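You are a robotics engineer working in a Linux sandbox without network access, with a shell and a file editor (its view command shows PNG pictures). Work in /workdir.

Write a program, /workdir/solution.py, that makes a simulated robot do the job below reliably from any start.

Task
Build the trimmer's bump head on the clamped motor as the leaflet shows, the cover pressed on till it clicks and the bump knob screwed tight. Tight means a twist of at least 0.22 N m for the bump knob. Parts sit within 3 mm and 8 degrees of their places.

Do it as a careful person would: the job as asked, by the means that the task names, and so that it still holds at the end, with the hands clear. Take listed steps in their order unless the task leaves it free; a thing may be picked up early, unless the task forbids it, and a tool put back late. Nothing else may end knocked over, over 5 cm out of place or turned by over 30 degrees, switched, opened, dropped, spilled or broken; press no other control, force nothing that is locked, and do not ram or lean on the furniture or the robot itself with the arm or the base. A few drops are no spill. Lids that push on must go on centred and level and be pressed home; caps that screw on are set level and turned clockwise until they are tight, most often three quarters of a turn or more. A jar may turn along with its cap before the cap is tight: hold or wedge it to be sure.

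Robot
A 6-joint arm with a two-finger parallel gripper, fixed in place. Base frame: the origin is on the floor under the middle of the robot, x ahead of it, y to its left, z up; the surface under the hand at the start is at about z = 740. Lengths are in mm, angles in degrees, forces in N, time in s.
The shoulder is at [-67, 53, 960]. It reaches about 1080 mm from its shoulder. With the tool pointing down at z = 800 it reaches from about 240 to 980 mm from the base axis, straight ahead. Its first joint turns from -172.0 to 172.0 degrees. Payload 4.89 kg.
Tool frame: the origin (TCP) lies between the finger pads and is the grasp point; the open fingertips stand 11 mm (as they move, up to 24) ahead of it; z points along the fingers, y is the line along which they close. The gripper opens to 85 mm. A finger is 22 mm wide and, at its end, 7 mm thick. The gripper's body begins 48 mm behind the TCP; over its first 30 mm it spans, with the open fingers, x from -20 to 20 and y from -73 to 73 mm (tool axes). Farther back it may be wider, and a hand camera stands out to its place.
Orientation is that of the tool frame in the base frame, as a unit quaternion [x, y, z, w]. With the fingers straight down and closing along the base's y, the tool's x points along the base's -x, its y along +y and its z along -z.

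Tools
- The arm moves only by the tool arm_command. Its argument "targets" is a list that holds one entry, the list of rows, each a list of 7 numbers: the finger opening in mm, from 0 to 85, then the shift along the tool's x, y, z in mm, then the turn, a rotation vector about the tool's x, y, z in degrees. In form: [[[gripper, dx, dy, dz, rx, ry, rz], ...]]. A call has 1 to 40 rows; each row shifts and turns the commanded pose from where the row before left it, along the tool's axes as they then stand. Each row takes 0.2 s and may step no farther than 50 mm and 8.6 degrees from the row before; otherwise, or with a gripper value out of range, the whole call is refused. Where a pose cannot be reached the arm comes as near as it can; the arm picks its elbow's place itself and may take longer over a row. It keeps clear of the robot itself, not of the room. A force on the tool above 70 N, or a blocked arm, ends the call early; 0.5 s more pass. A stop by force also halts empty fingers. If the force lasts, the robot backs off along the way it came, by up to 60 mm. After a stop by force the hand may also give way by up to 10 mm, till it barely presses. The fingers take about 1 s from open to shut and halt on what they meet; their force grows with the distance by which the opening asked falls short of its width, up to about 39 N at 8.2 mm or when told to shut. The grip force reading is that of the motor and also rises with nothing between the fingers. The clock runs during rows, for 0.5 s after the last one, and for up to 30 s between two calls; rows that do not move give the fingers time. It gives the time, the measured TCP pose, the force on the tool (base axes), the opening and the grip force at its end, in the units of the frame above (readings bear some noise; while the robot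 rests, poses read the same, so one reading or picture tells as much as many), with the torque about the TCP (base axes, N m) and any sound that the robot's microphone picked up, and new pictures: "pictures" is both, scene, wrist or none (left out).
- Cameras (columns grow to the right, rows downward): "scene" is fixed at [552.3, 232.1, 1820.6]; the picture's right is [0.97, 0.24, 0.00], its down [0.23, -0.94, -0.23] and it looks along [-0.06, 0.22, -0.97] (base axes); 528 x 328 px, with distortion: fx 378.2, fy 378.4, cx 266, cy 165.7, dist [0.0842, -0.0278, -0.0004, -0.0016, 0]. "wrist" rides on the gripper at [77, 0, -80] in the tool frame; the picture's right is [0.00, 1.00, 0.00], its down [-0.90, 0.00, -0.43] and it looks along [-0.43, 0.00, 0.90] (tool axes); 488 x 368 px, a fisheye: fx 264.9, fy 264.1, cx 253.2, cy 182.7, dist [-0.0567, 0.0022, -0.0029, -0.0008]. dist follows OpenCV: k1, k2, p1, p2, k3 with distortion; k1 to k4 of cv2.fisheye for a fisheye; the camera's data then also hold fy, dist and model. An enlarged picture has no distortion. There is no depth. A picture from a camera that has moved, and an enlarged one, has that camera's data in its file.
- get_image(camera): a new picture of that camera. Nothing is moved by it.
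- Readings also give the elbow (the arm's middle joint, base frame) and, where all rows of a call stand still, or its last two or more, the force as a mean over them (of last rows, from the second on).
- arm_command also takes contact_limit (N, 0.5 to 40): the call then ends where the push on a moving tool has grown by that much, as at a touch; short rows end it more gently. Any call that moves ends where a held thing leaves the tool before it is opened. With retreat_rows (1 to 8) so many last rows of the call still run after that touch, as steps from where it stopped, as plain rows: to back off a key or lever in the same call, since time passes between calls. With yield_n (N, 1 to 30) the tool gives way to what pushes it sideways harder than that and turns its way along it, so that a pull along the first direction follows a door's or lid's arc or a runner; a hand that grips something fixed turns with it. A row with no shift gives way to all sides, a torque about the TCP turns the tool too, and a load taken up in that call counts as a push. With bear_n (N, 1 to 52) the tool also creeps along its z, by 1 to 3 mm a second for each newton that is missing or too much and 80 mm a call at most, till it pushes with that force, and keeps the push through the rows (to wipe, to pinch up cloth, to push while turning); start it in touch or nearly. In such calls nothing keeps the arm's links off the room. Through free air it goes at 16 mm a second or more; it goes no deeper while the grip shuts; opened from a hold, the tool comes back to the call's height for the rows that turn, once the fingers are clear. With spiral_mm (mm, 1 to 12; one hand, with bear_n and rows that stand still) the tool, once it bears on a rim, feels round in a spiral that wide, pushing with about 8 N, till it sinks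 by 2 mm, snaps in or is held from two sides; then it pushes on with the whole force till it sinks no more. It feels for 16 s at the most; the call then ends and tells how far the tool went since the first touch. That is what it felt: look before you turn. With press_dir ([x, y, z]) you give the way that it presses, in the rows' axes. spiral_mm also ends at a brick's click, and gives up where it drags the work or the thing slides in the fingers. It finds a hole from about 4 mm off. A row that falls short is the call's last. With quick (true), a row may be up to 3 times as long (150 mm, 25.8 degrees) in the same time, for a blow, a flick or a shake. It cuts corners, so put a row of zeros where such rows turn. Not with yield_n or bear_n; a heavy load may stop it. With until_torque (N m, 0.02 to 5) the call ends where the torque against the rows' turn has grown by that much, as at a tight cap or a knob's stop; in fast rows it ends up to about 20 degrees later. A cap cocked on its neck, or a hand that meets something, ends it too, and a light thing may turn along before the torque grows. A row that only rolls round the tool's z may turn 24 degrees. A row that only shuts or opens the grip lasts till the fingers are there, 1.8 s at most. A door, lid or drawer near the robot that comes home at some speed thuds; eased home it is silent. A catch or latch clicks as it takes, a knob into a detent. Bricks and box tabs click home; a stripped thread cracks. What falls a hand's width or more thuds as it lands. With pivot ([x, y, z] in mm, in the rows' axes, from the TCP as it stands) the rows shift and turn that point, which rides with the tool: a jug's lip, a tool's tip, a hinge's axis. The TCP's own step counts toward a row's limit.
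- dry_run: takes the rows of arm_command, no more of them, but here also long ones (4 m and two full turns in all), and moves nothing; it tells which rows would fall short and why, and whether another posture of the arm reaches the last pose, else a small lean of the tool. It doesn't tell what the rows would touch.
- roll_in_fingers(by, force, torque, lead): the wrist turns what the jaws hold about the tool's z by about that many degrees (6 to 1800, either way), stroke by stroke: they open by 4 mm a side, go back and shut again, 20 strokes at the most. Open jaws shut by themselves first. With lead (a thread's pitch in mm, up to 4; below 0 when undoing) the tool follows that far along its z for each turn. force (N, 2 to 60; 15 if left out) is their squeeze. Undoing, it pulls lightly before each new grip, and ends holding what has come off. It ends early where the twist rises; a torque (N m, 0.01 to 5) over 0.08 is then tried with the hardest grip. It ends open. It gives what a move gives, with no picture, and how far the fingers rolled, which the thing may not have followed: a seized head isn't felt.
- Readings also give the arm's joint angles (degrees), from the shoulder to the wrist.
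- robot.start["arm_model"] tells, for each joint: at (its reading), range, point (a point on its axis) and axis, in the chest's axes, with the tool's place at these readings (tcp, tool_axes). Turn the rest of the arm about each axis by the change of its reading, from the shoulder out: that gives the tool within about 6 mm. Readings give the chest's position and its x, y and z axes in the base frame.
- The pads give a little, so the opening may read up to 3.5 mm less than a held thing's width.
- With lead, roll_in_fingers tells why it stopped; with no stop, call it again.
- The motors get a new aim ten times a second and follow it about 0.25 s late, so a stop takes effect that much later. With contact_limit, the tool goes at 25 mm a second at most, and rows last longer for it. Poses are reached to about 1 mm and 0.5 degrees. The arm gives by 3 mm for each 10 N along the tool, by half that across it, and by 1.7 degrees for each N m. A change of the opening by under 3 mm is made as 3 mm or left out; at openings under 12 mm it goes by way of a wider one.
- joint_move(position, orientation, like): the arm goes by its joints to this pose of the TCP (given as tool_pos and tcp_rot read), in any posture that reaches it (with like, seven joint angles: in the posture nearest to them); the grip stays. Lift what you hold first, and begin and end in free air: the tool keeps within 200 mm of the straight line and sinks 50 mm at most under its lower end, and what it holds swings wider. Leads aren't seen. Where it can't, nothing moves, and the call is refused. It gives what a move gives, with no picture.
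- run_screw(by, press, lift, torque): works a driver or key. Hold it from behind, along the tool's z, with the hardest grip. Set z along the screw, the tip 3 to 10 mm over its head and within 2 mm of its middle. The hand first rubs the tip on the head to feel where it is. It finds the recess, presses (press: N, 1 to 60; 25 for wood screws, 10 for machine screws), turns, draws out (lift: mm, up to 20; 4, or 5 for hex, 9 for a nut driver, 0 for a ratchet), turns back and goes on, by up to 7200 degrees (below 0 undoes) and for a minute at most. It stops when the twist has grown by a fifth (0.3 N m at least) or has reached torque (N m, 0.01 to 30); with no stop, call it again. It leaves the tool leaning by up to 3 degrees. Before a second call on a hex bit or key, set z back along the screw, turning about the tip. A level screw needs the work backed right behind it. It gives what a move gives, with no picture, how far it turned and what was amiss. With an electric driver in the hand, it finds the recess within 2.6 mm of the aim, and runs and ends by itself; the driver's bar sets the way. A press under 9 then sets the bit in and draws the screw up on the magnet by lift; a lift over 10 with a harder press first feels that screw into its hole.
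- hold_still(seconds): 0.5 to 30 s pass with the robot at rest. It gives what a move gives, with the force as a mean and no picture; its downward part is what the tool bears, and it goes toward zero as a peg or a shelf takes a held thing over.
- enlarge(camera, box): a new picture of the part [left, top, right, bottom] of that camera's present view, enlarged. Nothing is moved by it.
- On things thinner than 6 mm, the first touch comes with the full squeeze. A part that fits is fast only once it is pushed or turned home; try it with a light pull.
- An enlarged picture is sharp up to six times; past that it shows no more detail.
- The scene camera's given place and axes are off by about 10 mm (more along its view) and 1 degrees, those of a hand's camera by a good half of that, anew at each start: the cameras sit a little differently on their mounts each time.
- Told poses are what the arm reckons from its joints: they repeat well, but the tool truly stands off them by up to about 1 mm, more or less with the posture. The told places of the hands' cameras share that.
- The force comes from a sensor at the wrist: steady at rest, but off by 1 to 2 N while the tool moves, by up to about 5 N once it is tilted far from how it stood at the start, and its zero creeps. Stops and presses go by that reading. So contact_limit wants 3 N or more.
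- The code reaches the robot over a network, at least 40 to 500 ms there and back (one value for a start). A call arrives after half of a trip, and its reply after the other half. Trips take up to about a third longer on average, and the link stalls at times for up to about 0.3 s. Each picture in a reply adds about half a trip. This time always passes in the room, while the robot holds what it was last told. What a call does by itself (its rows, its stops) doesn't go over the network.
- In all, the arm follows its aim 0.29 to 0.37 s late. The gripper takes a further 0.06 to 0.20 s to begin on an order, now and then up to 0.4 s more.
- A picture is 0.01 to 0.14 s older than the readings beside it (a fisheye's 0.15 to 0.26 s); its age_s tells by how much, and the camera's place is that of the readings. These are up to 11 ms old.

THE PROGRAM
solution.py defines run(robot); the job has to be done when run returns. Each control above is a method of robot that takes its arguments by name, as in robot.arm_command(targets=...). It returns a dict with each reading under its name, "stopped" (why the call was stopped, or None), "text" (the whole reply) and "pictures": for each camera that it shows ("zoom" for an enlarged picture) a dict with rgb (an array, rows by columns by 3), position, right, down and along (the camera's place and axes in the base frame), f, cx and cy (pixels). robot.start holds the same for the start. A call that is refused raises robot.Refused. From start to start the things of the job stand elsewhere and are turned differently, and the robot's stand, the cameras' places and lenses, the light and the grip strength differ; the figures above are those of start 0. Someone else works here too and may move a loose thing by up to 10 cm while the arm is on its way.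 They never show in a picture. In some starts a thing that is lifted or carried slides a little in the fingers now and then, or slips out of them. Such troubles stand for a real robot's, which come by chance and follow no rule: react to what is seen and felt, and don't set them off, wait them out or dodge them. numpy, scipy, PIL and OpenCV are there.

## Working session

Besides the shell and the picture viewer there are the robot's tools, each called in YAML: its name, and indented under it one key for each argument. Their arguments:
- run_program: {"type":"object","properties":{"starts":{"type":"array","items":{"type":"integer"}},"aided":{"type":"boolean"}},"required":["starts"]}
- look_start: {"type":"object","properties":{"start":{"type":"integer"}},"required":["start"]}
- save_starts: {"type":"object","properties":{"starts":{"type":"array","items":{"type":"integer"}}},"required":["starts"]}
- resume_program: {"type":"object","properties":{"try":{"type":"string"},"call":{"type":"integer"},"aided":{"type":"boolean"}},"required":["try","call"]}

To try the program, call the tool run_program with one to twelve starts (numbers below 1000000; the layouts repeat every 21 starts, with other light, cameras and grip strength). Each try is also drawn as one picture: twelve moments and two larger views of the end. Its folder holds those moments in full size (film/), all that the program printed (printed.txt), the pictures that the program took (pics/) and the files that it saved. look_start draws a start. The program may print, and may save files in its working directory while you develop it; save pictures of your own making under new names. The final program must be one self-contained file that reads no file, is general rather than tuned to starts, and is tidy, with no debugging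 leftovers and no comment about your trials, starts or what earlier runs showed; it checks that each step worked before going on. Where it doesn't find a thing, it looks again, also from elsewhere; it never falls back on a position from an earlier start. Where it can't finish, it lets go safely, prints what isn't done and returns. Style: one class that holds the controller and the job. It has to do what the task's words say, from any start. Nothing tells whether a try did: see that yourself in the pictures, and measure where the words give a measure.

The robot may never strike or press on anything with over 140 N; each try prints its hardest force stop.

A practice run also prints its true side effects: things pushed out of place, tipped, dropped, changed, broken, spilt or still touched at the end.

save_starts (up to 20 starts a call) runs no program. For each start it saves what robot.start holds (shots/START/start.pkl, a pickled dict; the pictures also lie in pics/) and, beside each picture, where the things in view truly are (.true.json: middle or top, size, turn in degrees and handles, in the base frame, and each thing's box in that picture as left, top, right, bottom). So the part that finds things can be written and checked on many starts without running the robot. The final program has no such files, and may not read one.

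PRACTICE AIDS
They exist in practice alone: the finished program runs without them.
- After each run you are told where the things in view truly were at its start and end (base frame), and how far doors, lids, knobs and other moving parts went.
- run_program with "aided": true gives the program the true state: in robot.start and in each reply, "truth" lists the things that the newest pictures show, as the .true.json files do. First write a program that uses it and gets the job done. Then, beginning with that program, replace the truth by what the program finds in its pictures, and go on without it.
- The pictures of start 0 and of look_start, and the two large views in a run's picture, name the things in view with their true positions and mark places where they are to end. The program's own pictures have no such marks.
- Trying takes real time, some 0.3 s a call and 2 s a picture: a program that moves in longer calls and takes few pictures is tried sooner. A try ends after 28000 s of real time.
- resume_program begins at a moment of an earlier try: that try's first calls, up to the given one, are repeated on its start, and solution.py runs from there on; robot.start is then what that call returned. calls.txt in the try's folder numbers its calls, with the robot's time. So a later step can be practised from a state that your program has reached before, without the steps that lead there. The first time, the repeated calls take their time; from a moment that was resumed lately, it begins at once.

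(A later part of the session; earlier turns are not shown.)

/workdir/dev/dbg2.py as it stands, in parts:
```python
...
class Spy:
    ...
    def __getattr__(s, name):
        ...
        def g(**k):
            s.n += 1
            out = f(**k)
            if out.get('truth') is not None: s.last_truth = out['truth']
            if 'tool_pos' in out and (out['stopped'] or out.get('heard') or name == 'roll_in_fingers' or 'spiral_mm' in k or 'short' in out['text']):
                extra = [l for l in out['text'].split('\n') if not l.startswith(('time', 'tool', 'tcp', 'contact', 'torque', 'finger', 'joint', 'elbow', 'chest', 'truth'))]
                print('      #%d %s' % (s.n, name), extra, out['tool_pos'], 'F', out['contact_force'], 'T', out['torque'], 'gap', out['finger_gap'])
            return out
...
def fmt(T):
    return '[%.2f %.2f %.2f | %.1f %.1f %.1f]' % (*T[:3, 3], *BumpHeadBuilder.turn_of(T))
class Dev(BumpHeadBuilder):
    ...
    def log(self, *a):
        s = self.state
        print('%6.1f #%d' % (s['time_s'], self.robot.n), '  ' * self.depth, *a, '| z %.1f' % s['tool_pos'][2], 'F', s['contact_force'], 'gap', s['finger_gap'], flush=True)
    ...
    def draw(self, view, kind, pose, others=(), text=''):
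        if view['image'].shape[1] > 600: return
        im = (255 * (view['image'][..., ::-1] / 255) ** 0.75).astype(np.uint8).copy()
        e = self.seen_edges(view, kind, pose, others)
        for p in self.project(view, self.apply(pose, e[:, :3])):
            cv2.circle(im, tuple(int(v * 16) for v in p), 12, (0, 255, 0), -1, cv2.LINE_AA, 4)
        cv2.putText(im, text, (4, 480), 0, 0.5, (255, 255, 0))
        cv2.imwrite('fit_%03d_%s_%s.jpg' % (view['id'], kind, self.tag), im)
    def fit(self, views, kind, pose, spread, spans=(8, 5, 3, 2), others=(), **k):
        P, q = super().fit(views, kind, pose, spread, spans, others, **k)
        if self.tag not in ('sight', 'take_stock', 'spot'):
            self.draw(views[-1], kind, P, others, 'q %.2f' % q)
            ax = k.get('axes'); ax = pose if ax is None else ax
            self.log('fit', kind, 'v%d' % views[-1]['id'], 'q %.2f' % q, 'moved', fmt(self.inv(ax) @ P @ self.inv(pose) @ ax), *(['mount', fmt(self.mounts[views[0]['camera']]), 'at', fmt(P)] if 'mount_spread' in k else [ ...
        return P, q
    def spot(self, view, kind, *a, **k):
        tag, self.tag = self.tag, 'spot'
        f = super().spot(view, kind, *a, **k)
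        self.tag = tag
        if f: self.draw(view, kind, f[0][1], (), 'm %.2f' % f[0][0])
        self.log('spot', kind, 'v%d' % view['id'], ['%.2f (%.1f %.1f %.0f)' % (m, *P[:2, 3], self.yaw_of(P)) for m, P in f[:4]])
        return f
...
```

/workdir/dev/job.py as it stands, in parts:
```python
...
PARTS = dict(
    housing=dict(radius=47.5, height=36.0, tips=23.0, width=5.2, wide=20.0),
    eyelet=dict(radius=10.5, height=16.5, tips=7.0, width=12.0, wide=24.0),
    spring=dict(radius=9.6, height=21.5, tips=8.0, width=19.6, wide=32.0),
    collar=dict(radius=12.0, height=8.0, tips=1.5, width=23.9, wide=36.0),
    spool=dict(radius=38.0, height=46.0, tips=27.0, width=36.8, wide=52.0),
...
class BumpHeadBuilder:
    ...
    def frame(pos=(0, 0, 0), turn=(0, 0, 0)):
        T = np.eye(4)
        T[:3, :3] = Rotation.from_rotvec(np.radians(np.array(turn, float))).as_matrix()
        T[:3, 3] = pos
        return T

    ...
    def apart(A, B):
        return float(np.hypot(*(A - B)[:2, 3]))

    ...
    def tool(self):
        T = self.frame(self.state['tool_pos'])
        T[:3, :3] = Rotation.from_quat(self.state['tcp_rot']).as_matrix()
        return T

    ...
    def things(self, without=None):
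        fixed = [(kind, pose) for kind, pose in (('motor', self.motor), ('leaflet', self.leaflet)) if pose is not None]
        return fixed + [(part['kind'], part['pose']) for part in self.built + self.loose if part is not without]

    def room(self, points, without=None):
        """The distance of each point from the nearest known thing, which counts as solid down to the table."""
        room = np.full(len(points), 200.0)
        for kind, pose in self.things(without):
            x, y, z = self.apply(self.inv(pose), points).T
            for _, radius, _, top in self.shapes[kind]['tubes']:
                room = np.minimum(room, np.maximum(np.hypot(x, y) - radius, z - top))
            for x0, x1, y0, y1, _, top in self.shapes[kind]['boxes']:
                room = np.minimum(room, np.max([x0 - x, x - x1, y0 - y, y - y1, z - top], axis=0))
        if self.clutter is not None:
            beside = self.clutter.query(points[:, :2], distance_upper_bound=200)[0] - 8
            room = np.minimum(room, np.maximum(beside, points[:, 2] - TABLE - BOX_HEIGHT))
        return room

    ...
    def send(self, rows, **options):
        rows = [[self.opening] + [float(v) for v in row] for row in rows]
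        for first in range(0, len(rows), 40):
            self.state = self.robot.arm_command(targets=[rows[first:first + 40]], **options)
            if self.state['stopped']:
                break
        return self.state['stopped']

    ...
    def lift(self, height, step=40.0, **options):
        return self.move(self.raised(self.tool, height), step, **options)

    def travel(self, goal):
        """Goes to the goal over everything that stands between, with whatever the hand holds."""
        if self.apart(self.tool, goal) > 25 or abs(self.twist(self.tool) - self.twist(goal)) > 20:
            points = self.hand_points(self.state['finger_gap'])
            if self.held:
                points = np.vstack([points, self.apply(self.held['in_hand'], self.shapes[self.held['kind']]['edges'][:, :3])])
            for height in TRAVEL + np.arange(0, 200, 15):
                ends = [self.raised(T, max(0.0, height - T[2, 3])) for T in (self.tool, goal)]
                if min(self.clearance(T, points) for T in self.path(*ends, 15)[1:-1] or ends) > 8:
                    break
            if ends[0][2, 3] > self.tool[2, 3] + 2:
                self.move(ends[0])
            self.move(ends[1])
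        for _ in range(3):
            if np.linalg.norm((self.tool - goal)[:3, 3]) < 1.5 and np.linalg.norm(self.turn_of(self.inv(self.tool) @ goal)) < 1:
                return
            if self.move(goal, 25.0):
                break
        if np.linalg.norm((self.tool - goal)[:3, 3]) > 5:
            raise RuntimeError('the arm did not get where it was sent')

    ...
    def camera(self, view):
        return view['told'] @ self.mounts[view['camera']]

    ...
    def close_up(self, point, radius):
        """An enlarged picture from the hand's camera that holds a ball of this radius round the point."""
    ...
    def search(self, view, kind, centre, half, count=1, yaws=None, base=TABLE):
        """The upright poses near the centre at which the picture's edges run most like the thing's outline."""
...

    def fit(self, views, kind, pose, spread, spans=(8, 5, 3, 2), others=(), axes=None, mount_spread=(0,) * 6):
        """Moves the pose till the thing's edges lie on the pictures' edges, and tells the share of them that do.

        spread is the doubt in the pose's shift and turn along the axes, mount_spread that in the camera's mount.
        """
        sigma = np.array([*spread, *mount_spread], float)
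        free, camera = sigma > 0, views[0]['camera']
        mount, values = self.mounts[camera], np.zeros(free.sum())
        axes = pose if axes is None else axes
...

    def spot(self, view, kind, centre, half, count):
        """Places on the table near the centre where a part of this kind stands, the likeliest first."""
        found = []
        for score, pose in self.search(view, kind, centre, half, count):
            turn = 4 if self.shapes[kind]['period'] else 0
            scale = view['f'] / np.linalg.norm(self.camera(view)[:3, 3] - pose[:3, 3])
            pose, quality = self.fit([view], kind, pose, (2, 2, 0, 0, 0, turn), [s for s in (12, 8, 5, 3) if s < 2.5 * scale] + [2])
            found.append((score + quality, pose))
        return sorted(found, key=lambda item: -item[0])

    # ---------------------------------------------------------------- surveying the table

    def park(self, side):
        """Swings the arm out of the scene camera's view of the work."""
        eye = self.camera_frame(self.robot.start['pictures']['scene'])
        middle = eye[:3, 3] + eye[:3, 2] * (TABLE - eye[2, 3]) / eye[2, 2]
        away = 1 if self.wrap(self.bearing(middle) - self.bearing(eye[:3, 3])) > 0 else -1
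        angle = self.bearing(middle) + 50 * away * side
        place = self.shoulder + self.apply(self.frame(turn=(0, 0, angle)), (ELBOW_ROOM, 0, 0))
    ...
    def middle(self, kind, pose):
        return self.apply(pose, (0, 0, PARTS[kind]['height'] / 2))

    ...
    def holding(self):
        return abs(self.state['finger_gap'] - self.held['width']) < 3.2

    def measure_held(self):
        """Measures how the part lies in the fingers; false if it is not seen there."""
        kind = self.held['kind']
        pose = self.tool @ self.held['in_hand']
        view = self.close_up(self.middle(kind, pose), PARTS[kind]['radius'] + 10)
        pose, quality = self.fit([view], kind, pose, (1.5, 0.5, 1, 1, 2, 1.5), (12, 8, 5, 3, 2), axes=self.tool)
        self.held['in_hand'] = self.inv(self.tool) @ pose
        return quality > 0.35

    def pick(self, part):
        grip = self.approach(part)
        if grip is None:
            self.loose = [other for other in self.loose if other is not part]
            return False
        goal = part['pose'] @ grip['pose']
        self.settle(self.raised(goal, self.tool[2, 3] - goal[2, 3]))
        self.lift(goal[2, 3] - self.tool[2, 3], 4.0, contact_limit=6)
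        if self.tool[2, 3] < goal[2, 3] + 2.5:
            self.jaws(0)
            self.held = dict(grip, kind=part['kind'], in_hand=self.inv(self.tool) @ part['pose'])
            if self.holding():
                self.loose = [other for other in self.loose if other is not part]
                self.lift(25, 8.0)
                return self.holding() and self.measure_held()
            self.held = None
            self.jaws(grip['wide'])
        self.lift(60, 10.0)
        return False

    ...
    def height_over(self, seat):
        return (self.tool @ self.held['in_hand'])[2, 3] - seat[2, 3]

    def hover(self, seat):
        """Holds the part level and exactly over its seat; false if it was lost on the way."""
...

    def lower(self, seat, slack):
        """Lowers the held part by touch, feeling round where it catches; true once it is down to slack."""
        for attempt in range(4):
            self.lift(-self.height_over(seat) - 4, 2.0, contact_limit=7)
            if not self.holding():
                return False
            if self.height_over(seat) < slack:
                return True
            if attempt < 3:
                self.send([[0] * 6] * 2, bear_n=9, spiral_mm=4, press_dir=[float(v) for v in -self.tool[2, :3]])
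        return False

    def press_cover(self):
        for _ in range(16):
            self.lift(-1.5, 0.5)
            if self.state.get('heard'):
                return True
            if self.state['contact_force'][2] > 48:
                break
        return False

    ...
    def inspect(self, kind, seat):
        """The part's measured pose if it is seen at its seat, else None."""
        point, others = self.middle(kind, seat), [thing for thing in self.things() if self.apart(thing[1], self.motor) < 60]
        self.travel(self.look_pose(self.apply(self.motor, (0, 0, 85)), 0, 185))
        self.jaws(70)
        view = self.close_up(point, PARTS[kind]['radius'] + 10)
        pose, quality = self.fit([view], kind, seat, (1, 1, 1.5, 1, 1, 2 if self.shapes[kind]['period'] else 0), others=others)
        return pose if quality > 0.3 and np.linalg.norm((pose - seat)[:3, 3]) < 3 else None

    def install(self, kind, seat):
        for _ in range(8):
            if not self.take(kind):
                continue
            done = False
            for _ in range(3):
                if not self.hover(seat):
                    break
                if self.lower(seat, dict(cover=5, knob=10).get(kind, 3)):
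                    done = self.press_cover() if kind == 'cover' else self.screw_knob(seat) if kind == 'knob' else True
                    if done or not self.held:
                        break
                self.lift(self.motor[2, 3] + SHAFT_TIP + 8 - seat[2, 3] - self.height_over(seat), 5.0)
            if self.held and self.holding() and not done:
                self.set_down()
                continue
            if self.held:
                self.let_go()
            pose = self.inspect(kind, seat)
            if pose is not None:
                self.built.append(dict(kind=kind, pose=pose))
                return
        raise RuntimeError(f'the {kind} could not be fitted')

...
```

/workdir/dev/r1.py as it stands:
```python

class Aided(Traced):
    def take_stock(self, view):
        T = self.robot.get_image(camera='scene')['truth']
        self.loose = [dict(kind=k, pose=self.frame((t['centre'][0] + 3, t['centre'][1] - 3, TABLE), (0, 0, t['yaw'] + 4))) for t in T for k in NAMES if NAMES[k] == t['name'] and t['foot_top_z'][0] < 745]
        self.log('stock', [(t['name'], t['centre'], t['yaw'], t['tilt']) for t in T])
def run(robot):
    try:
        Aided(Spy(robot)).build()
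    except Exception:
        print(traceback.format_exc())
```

View /workdir/v/a.png

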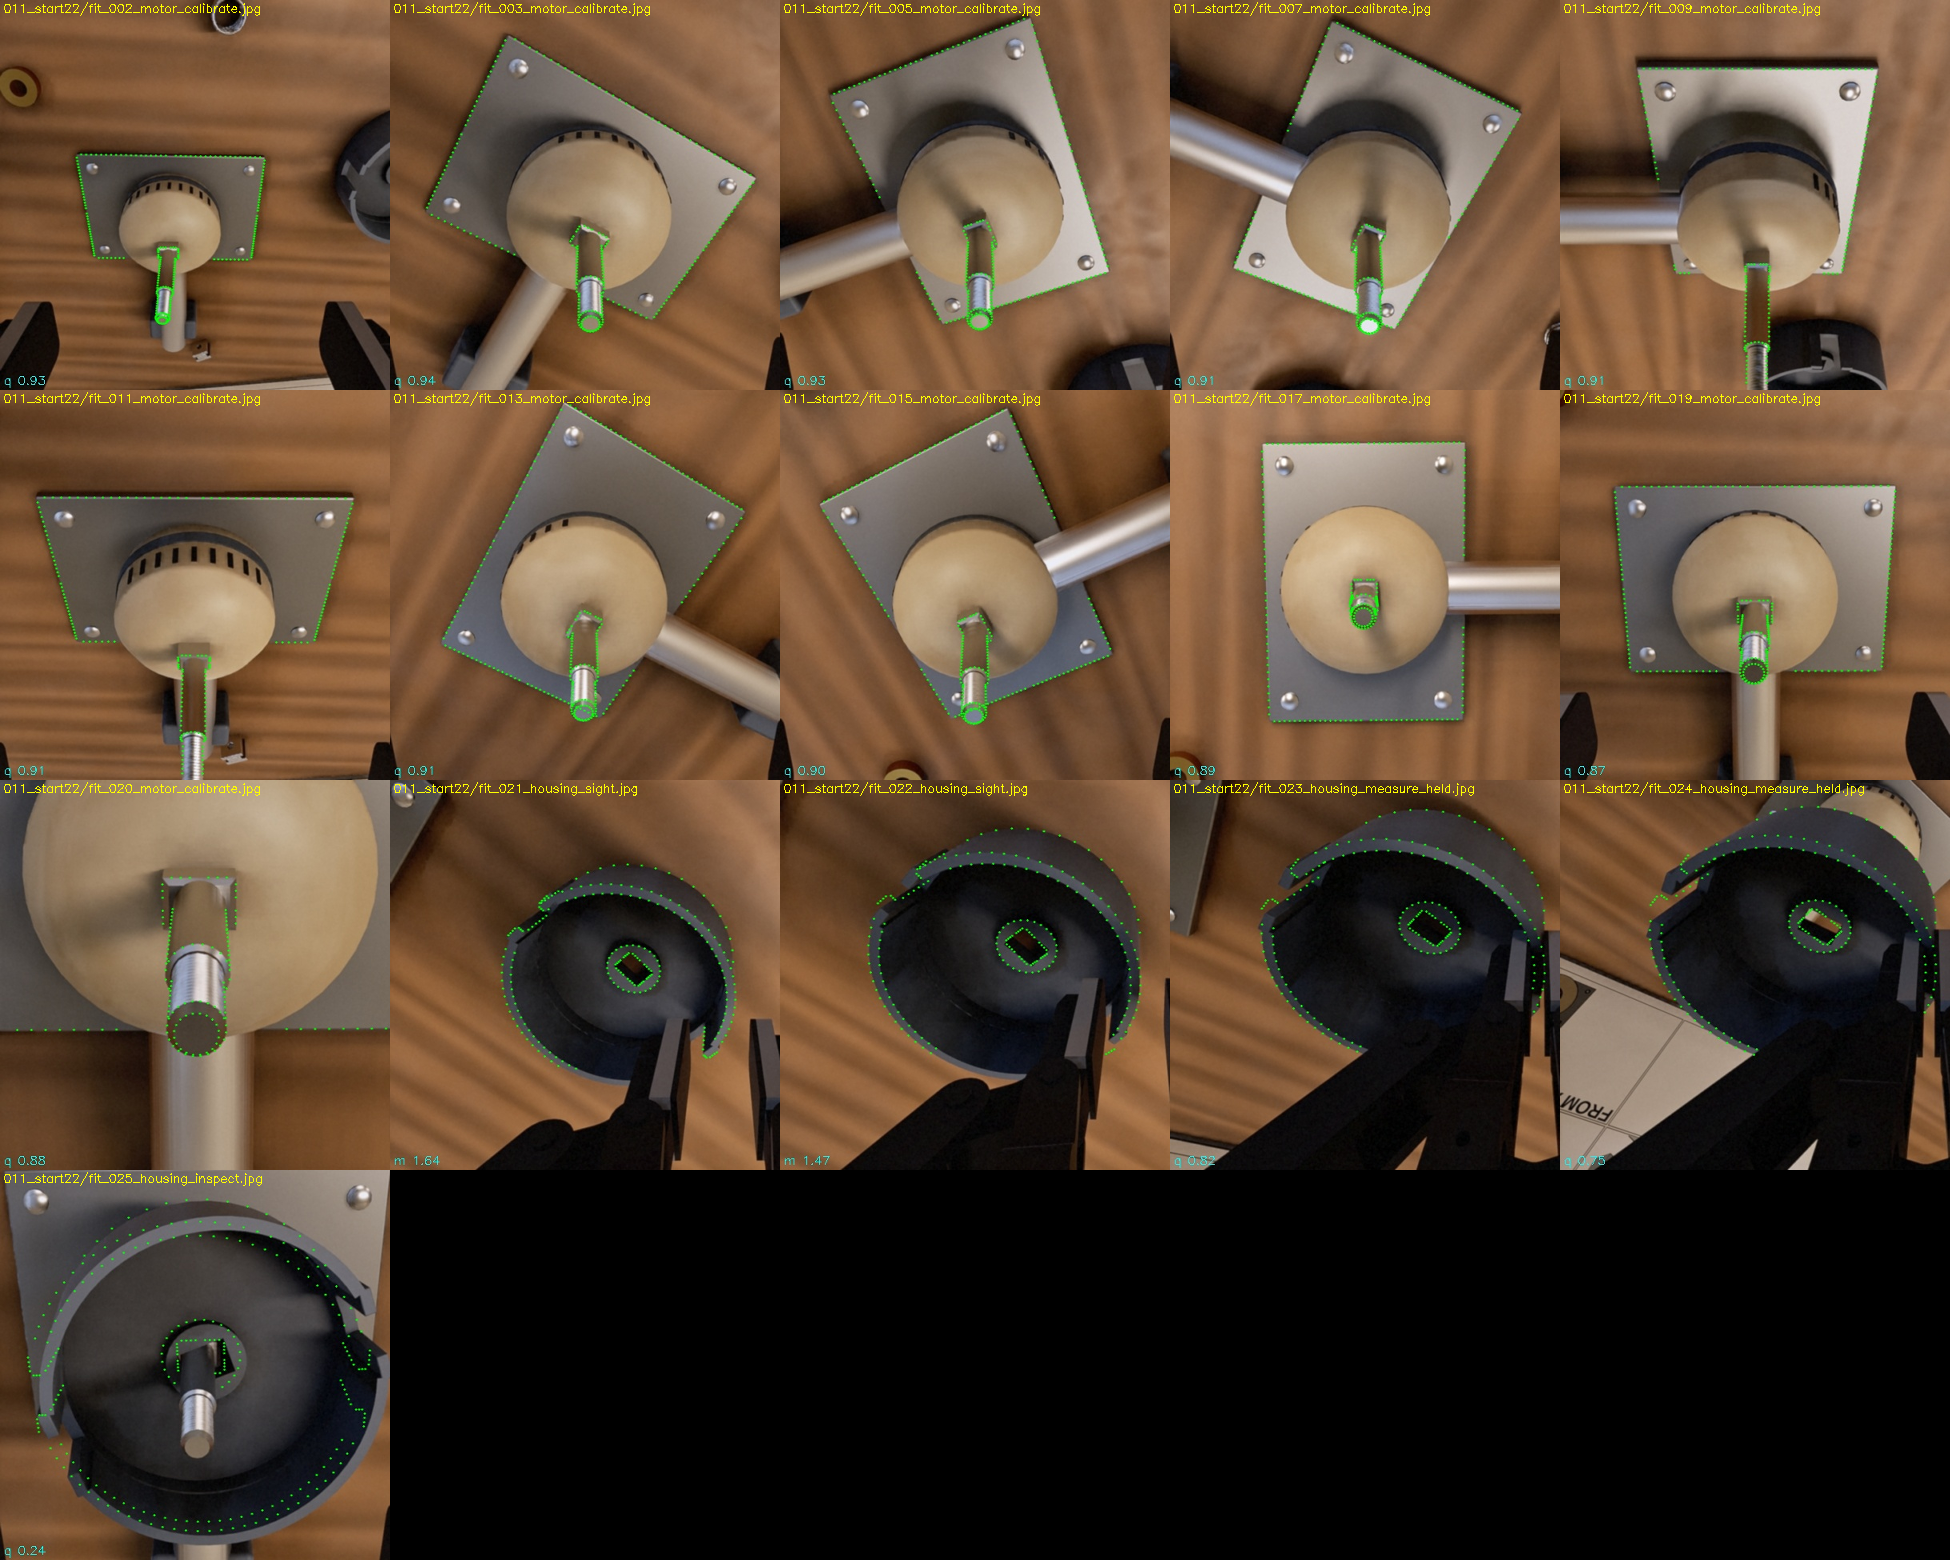

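```bash
cd /workdir && python3 - <<'E'
s=open('dev/job.py').read()
old=s[s.index("    def spot(self"):s.index("    # ---------------------------------------------------------------- surveying")]
new='''    def spans(self, view, pose, doubt):
        """Search widths in pixels for a fit that begins up to doubt mm off."""
        scale = view['f'] / np.linalg.norm(self.camera(view)[:3, 3] - pose[:3, 3])
        return [span for span in (18, 12, 8, 5, 3) if span < doubt * scale] + [2]

    def best_fit(self, view, kind, starts, spread, doubt, **options):
        fits = [self.fit([view], kind, pose, spread, self.spans(view, pose, doubt), **options) for pose in starts]
        return max(fits, key=lambda fit: fit[1])

    def turned(self, kind, pose, turns=(0, -5, 5, -10, 10)):
        return [pose @ self.frame(turn=(0, 0, turn)) for turn in (turns if self.shapes[kind]['period'] else (0,))]

    def spot(self, view, kind, centre, half, count):
        """Places on the table near the centre where a part of this kind stands, the likeliest first."""
        found, spread = [], (2, 2, 0, 0, 0, 4 if self.shapes[kind]['period'] else 0)
        for score, pose in self.search(view, kind, centre, half, count):
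            if score > 0.1:
                pose, quality = self.best_fit(view, kind, self.turned(kind, pose), spread, 2.5)
                found.append((score + quality, pose))
        return sorted(found, key=lambda item: -item[0])

'''
s=s.replace(old,new)
old=s[s.index("    def measure_held(self"):s.index("    def pick(self")]
new='''    def measure_held(self):
        """Measures how the part lies in the fingers; false if it is not seen there."""
        kind = self.held['kind']
        pose = self.tool @ self.held['in_hand']
        view = self.close_up(self.middle(kind, pose), PARTS[kind]['radius'] + 10)
        pose, quality = self.best_fit(view, kind, self.turned(kind, pose, (0, -4, 4)), (1.5, 0.5, 1, 1, 2, 1.5), 2.0,
                                      axes=self.tool, others=self.head())
        self.held['in_hand'] = self.inv(self.tool) @ pose
        return quality > 0.35

'''
s=s.replace(old,new)
s=s.replace('''    def room(self''','''    def head(self):
        return [('motor', self.motor)] + [(part['kind'], part['pose']) for part in self.built]

    def room(self''')
old=s[s.index("    def lower(self"):s.index("    def press_cover")]
new='''    def lower(self, seat, slack, feel):
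        """Lowers the held part by touch, feeling round if asked to; true once it is seen down on its seat."""
        for attempt in range(1 + feel):
            if attempt:
                self.send([[0] * 6] * 2, bear_n=8, spiral_mm=3, press_dir=[float(v) for v in -self.tool[2, :3]])
            self.lift(-self.height_over(seat) - 4, 2.0, contact_limit=6)
            if not self.holding():
                return False
            if self.height_over(seat) < slack:
                self.measure_held()
                pose = self.tool @ self.held['in_hand']
                return self.height_over(seat) < slack and self.apart(pose, seat) < 2.5 and pose[2, 2] > np.cos(np.radians(6))
        return False

'''
s=s.replace(old,new)
s=s.replace("""            for _ in range(3):
                if not self.hover(seat):""","""            for attempt in range(3):
                if not self.hover(seat):""").replace("dict(cover=5, knob=10).get(kind, 3))","dict(cover=5, knob=10).get(kind, 3), attempt)")
s=s.replace("""        point, others = self.middle(kind, seat), [thing for thing in self.things() if self.apart(thing[1], self.motor) < 60]
""","")
s=s.replace("""        view = self.close_up(point, PARTS[kind]['radius'] + 10)
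        pose, quality = self.fit([view], kind, seat, (1, 1, 1.5, 1, 1, 2 if self.shapes[kind]['period'] else 0), others=others)
""","""        view = self.close_up(self.middle(kind, seat), PARTS[kind]['radius'] + 10)
        spread = (1, 1, 1, 1, 1, 2 if self.shapes[kind]['period'] else 0)
        pose, quality = self.best_fit(view, kind, self.turned(kind, seat, (0, -4, 4)), spread, 2.0, others=self.head())
""")
open('dev/job.py','w').write(s)
s=open('dev/dbg2.py').read()
old=s[s.index("    def fit(self"):s.index("    def spot(self")]
new='''    def fit(self, views, kind, pose, spread, spans=(8, 5, 3, 2), others=(), **k):
        P, q = super().fit(views, kind, pose, spread, spans, others, **k)
        if kind == 'motor':
            self.log('fit', kind, 'v%d' % views[-1]['id'], 'q %.2f' % q, 'mount', fmt(self.mounts[views[0]['camera']]), 'at', fmt(P))
        return P, q
    def best_fit(self, view, kind, starts, *a, **k):
        P, q = super().best_fit(view, kind, starts, *a, **k)
        if self.tag != 'spot':
            self.draw(view, kind, P, k.get('others', ()), 'q %.2f' % q)
            ax = k.get('axes', starts[0])
            self.log(self.tag, kind, 'v%d' % view['id'], 'q %.2f' % q, 'moved', fmt(self.inv(ax) @ P @ self.inv(starts[0]) @ ax))
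        return P, q
'''
s=s.replace(old,new)
s=s.replace("""    def lower(self, seat, slack):
        r = super().lower(seat, slack)""","""    def lower(self, seat, *a):
        r = super().lower(seat, *a)""")
s=s.replace("extra, out['tool_pos']","[e[:150].split(';')[0] for e in extra], out['tool_pos']")
open('dev/dbg2.py','w').write(s)
s=open('dev/r1.py').read()
s=s.replace("""        self.log('stock', [(t['name'], t['centre'], t['yaw'], t['tilt']) for t in T])""","""        self.log('stock', [(t['name'][-6:], t['centre'], t['yaw'], t['tilt']) for t in T if t['tilt'] or t['foot_top_z'][0] > 742])
        if self.surveys > 2: raise RuntimeError('too many surveys')""")
open('dev/r1.py','w').write(s)
E
cat dev/job.py dev/dbg2.py dev/r1.py > solution.py
```

```text
(no output)
```

run_program:
  starts: [22,29,32]
  aided: true

```text
start 22: the program ran to its end; ended at 457 s after 341 calls; force stops 0; side effects: none; picture: runs/012_start22/film.png
truly, at the start (base frame, mm): spool housing middle [466.0, 641.0, 758.0], turned -51.0 degrees; line eyelet middle [722.0, 692.0, 748.0], turned 74.0 degrees; line eyelet middle [664.0, 392.0, 748.0], turned -75.0 degrees; coil spring middle [493.0, 472.0, 751.0], turned 148.0 degrees; thrust collar middle [619.0, 409.0, 744.0], turned 145.0 degrees; wound spool middle [884.0, 299.0, 763.0], turned -168.0 degrees; housing cover middle [310.0, 710.0, 749.0], turned 60.0 degrees; bump knob middle [848.0, 455.0, 753.0], turned -41.0 degrees
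truly, at the end (base frame, mm): spool housing middle [619.0, 548.0, 808.0], turned -45.0 degrees; line eyelet middle [652.0, 515.0, 810.0], turned 135.0 degrees; line eyelet middle [587.0, 580.0, 810.0], turned -45.0 degrees; wound spool middle [618.0, 548.0, 818.0], turned -138.0 degrees; housing cover middle [307.0, 708.0, 749.0], turned 59.0 degrees; bump knob middle [848.0, 455.0, 753.0], turned -41.0 degrees
was asked'] [615.5, 545.2, 851.0] F [0.1, -0.2, -1.1] T [0.05, -0.04, 0.01] gap 37.2
 387.1 #287    lowered False [-0.26 -0.41 4.70 | 0.0 0.1 -90.1] | z 851.0 F [0.1, -0.2, -1.1] gap 37.2
 391.9 #290        measure_held spool v63 q 0.68 moved [0.21 -0.33 -0.00 | 0.1 -0.0 0.2] | z 921.6 F [0.0, -0.9, -1.5] gap 37.2
      #293 arm_command ['stopped in row 37: the force on the tool changed by as much as was asked'] [615.2, 545.1, 846.5] F [0.2, 0.1, 0.5] T [0.04, -0.06, 0.02] gap 37.2
 403.0 #294      measure_held spool v64 q 0.34 moved [0.24 0.13 -0.35 | 0.4 -0.7 -0.3] | z 846.5 F [0.2, 0.1, 0.5] gap 37.2
 403.0 #294    measure_held -> False | z 846.5 F [0.2, 0.1, 0.5] gap 37.2
 403.0 #294    lowered True [0.14 -0.50 0.51 | 0.9 0.4 -89.7] | z 846.5 F [0.2, 0.1, 0.5] gap 37.2
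 409.6 #299      inspect spool v65 q 0.70 moved [-0.32 0.27 0.92 | 1.5 0.1 0.0] | z 912.0 F [0.6, -0.7, -0.6] gap 70.3
 409.6 #299    inspect spool -> ok | z 912.0 F [0.6, -0.7, -0.6] gap 70.3
 409.6 #299  install spool -> None | z 912.0 F [0.6, -0.7, -0.6] gap 70.3
 409.6 #299      grip cover twist 4 lean 0 room 130.1 proper True | z 912.0 F [0.6, -0.7, -0.6] gap 70.3
 415.7 #303        spot cover v66 ['1.83 (310.8 709.9 0)', '0.43 (328.6 725.0 0)', '0.41 (331.1 696.6 0)'] | z 831.3 F [0.8, -0.2, 0.1] gap 62.4
 415.7 #303      grip cover twist 3 lean 0 room 131.7 proper True | z 831.3 F [0.8, -0.2, 0.1] gap 62.4
 418.4 #305        spot cover v67 ['1.74 (310.8 710.0 0)'] | z 789.8 F [0.7, -0.3, 0.4] gap 62.4
 431.1 #314        measure_held cover v68 q 0.93 moved [-0.23 -0.61 0.22 | -0.0 -0.2 0.0] | z 796.0 F [0.2, -0.3, -0.8] gap 50.4
 431.1 #314    pick -> True | z 796.0 F [0.2, -0.3, -0.8] gap 50.4
      #315 arm_command ['heard: thud', 'stopped in row 3: the held thing left the tool'] [310.9, 709.5, 897.3] F [0.5, -0.2, -0.5] T [0.02, 0.07, 0.01] gap 37.7
 436.1 #316    hover -> False | z 901.8 F [0.3, 0.2, 0.3] gap 0.0
 442.9 #321      inspect cover v69 q 0.14 moved [0.10 0.17 0.20 | -0.7 0.7 -0.0] | z 911.6 F [0.3, 0.0, 0.6] gap 70.3
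 442.9 #321    inspect cover -> None | z 911.6 F [0.3, 0.0, 0.6] gap 70.3
 448.5 #340      stock [('ousing', [619.0, 548.0, 808.0], -45.0, 0), ('eyelet', [652.0, 515.0, 810.0], 135.0, 0), ('eyelet', [587.0, 580.0, 810.0], -45.0, 0), ('spring', [617.0, 547.0, 810.0], 138.0, 0), ('collar', [618.0, 548.0, 825.0], 160.0, 0), (' spool', [618.0, 548.0, 818.0], -138.0, 0)] | z 1038.1 F [0.6, 0.1, -0.4] gap 70.3
Stopped: too many surveys. Not done: cover, knob

start 29: the program ran to its end; ended at 897 s after 565 calls; force stops 0; side effects: none; picture: runs/012_start29/film.png
truly, at the start (base frame, mm): spool housing middle [572.0, 637.0, 758.0], turned -32.0 degrees; line eyelet middle [633.0, 419.0, 748.0], turned 76.0 degrees; line eyelet middle [817.0, 530.0, 748.0], turned -169.0 degrees; coil spring middle [650.0, 596.0, 751.0], turned -43.0 degrees; thrust collar middle [846.0, 350.0, 744.0], turned -23.0 degrees; wound spool middle [744.0, 621.0, 763.0], turned -160.0 degrees; housing cover middle [415.0, 678.0, 749.0], turned -143.0 degrees; bump knob middle [755.0, 240.0, 753.0], turned 149.0 degrees
truly, at the end (base frame, mm): housing cover middle [690.0, 478.0, 830.0], turned -170.0 degrees; bump knob middle [689.0, 477.0, 853.0], turned 154.0 degrees; leaflet middle [958.0, 715.0, 873.0], turned -45.0 degrees
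544        rest T [0.51, 0.53, -0.15] twist -1.5 | z 865.9 F [-0.1, 0.5, -0.2] gap 45.6
      #545 arm_command ['stopped in row 4: the torque grew by the amount asked'] [688.6, 476.5, 865.4] F [2.9, -2.3, -0.1] T [0.3, 0.12, -0.16] gap 45.6
 876.0 #546        rest T [-0.11, -0.26, -0.04] twist -1.6 | z 865.2 F [1.3, -2.3, -0.2] gap 45.6
      #547 arm_command ['stopped in row 3: the torque grew by the amount asked'] [688.6, 476.5, 865.1] F [2.6, -2.4, -0.4] T [0.33, 0.08, -0.14] gap 45.6
 878.2 #548        rest T [0.38, 0.16, -0.18] twist -1.9 | z 865.0 F [2.8, -2.5, -0.3] gap 45.6
      #549 arm_command ['stopped in row 3: the torque grew by the amount asked'] [688.5, 476.7, 865.1] F [-0.5, 1.2, 0.1] T [0.28, 0.44, -0.04] gap 45.6
 880.5 #550        rest T [0.33, 0.46, -0.04] twist -2.0 | z 865.0 F [-0.6, 0.9, -0.4] gap 45.6
      #551 arm_command ['stopped in row 3: the torque grew by the amount asked'] [688.4, 476.7, 864.8] F [2.7, -2.5, -0.2] T [0.49, 0.22, -0.14] gap 45.6
 882.6 #552        rest T [0.54, 0.2, -0.17] twist -2.2 | z 864.7 F [2.3, -2.6, -0.5] gap 45.6
      #553 arm_command ['stopped in row 3: the torque grew by the amount asked'] [688.2, 476.4, 864.2] F [-1.5, 2.0, 0.0] T [0.09, 0.35, 0.02] gap 45.6
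 884.9 #554        rest T [0.13, 0.28, 0.03] twist -2.3 | z 864.1 F [-1.9, 1.6, -0.5] gap 45.6
      #555 arm_command ['stopped in row 3: the torque grew by the amount asked'] [688.1, 476.4, 863.9] F [2.7, -2.3, -0.2] T [0.56, 0.3, -0.14] gap 45.6
 887.1 #556        rest T [0.56, 0.37, -0.12] twist -2.4 | z 863.8 F [3.0, -2.1, 0.0] gap 45.2
      #557 arm_command ['stopped in row 3: the torque grew by the amount asked'] [688.1, 476.4, 863.9] F [0.5, -2.7, -0.1] T [-0.13, -0.32, -0.02] gap 45.2
 889.2 #558        rest T [-0.16, -0.34, -0.02] twist -2.5 | z 863.8 F [0.2, -2.6, 0.1] gap 45.2
      #559 arm_command ['stopped in row 3: the torque grew by the amount asked'] [688.0, 476.3, 863.6] F [0.0, 1.4, -0.1] T [0.35, 0.42, -0.04] gap 45.2
 891.5 #560        rest T [0.34, 0.47, -0.03] twist -2.6 | z 863.5 F [0.0, 1.2, -0.2] gap 45.2
 892.8 #561      knob_is_tight -> False | z 863.5 F [0.1, -0.2, -0.2] gap 60.8
 892.8 #561    screw_knob -> False | z 863.5 F [0.1, -0.2, -0.2] gap 60.8
 895.2 #564      inspect knob v69 q 0.80 moved [0.11 0.21 -0.26 | -0.4 -0.1 -0.0] | z 912.5 F [0.5, -0.2, 0.0] gap 70.8
 895.2 #564    inspect knob -> ok | z 912.5 F [0.5, -0.2, 0.0] gap 70.8
 895.2 #564  install knob -> None | z 912.5 F [0.5, -0.2, 0.0] gap 70.8

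start 32: the program ran to its end; ended at 981 s after 541 calls; force stops 0; side effects: none; picture: runs/012_start32/film.png
truly, at the start (base frame, mm): spool housing middle [505.0, 637.0, 758.0], turned 172.0 degrees; line eyelet middle [756.0, 608.0, 748.0], turned -150.0 degrees; line eyelet middle [595.0, 414.0, 748.0], turned -41.0 degrees; coil spring middle [838.0, 237.0, 751.0], turned 122.0 degrees; thrust collar middle [592.0, 507.0, 744.0], turned 125.0 degrees; wound spool middle [818.0, 359.0, 763.0], turned -120.0 degrees; housing cover middle [414.0, 822.0, 749.0], turned -19.0 degrees; bump knob middle [766.0, 481.0, 753.0], turned 36.0 degrees
truly, at the end (base frame, mm): housing cover middle [654.0, 584.0, 830.0], turned -40.0 degrees; bump knob middle [654.0, 583.0, 853.0], turned 37.0 degrees; leaflet middle [925.0, 747.0, 873.0], turned -31.0 degrees
     rest T [-0.44, -0.52, -0.1] twist -1.6 | z 865.0 F [-1.9, 0.6, -0.2] gap 46.4
      #521 arm_command ['stopped in row 4: the torque grew by the amount asked'] [654.8, 583.0, 864.7] F [-0.8, 0.1, -0.1] T [-0.44, -0.57, -0.07] gap 46.4
 955.6 #522        rest T [0.01, 0.13, -0.09] twist -2.0 | z 864.5 F [-2.5, 1.0, 0.7] gap 46.4
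      #523 arm_command ['stopped in row 4: the torque grew by the amount asked'] [654.8, 583.0, 864.4] F [-1.6, 1.0, 0.4] T [0.13, 0.23, -0.07] gap 46.4
 958.2 #524        rest T [0.28, 0.43, -0.24] twist -2.5 | z 864.3 F [-0.5, 1.0, -0.1] gap 46.4
      #525 arm_command ['stopped in row 4: the torque grew by the amount asked'] [654.8, 583.0, 864.2] F [1.0, -0.6, 0.6] T [-0.08, -0.27, -0.11] gap 46.4
 960.9 #526        rest T [-0.39, -0.55, -0.1] twist -3.1 | z 864.3 F [-1.7, 0.2, 0.4] gap 46.4
      #527 arm_command ['stopped in row 4: the torque grew by the amount asked'] [654.9, 583.2, 864.2] F [-2.6, 1.4, 1.1] T [-0.15, -0.08, -0.02] gap 46.0
 963.7 #528        rest T [-0.02, 0.23, -0.19] twist -3.9 | z 864.2 F [-2.1, 1.6, 1.1] gap 46.0
      #529 arm_command ['stopped in row 5: the torque grew by the amount asked'] [654.9, 583.2, 864.1] F [1.5, 0.1, -0.3] T [-0.1, -0.12, -0.14] gap 46.0
 966.5 #530        rest T [-0.49, -0.55, -0.23] twist -4.8 | z 864.0 F [-1.5, 0.8, 0.0] gap 46.0
      #531 arm_command ['stopped in row 5: the torque grew by the amount asked'] [654.9, 583.2, 864.0] F [-1.7, 1.3, 1.0] T [-0.02, 0.16, -0.05] gap 46.0
 969.3 #532        rest T [0.38, 0.53, -0.37] twist -5.5 | z 863.9 F [0.9, 1.1, -0.4] gap 45.6
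      #533 arm_command ['stopped in row 4: the torque grew by the amount asked'] [655.0, 583.1, 863.6] F [-1.3, 1.7, 0.1] T [-0.58, -0.6, -0.02] gap 45.6
 972.0 #534        rest T [-0.39, -0.17, 0.06] twist -6.0 | z 863.5 F [-3.3, 2.2, 0.6] gap 45.6
      #535 arm_command ['stopped in row 4: the torque grew by the amount asked'] [654.9, 583.0, 863.3] F [-0.9, 2.1, 0.2] T [-0.58, -0.64, 0.03] gap 45.6
 974.7 #536        rest T [-0.44, -0.49, 0.13] twist -6.4 | z 863.2 F [-2.2, 2.6, -0.2] gap 45.6
 976.3 #537      knob_is_tight -> False | z 863.2 F [-0.2, 0.4, 0.0] gap 60.8
 976.3 #537    screw_knob -> False | z 863.2 F [-0.2, 0.4, 0.0] gap 60.8
 979.1 #540      inspect knob v71 q 0.79 moved [0.11 0.06 -0.14 | -0.1 0.1 -0.0] | z 912.4 F [0.0, 0.8, -0.5] gap 71.0
 979.1 #540    inspect knob -> ok | z 912.4 F [0.0, 0.8, -0.5] gap 71.0
 979.1 #540  install knob -> None | z 912.4 F [0.0, 0.8, -0.5] gap 71.0
```

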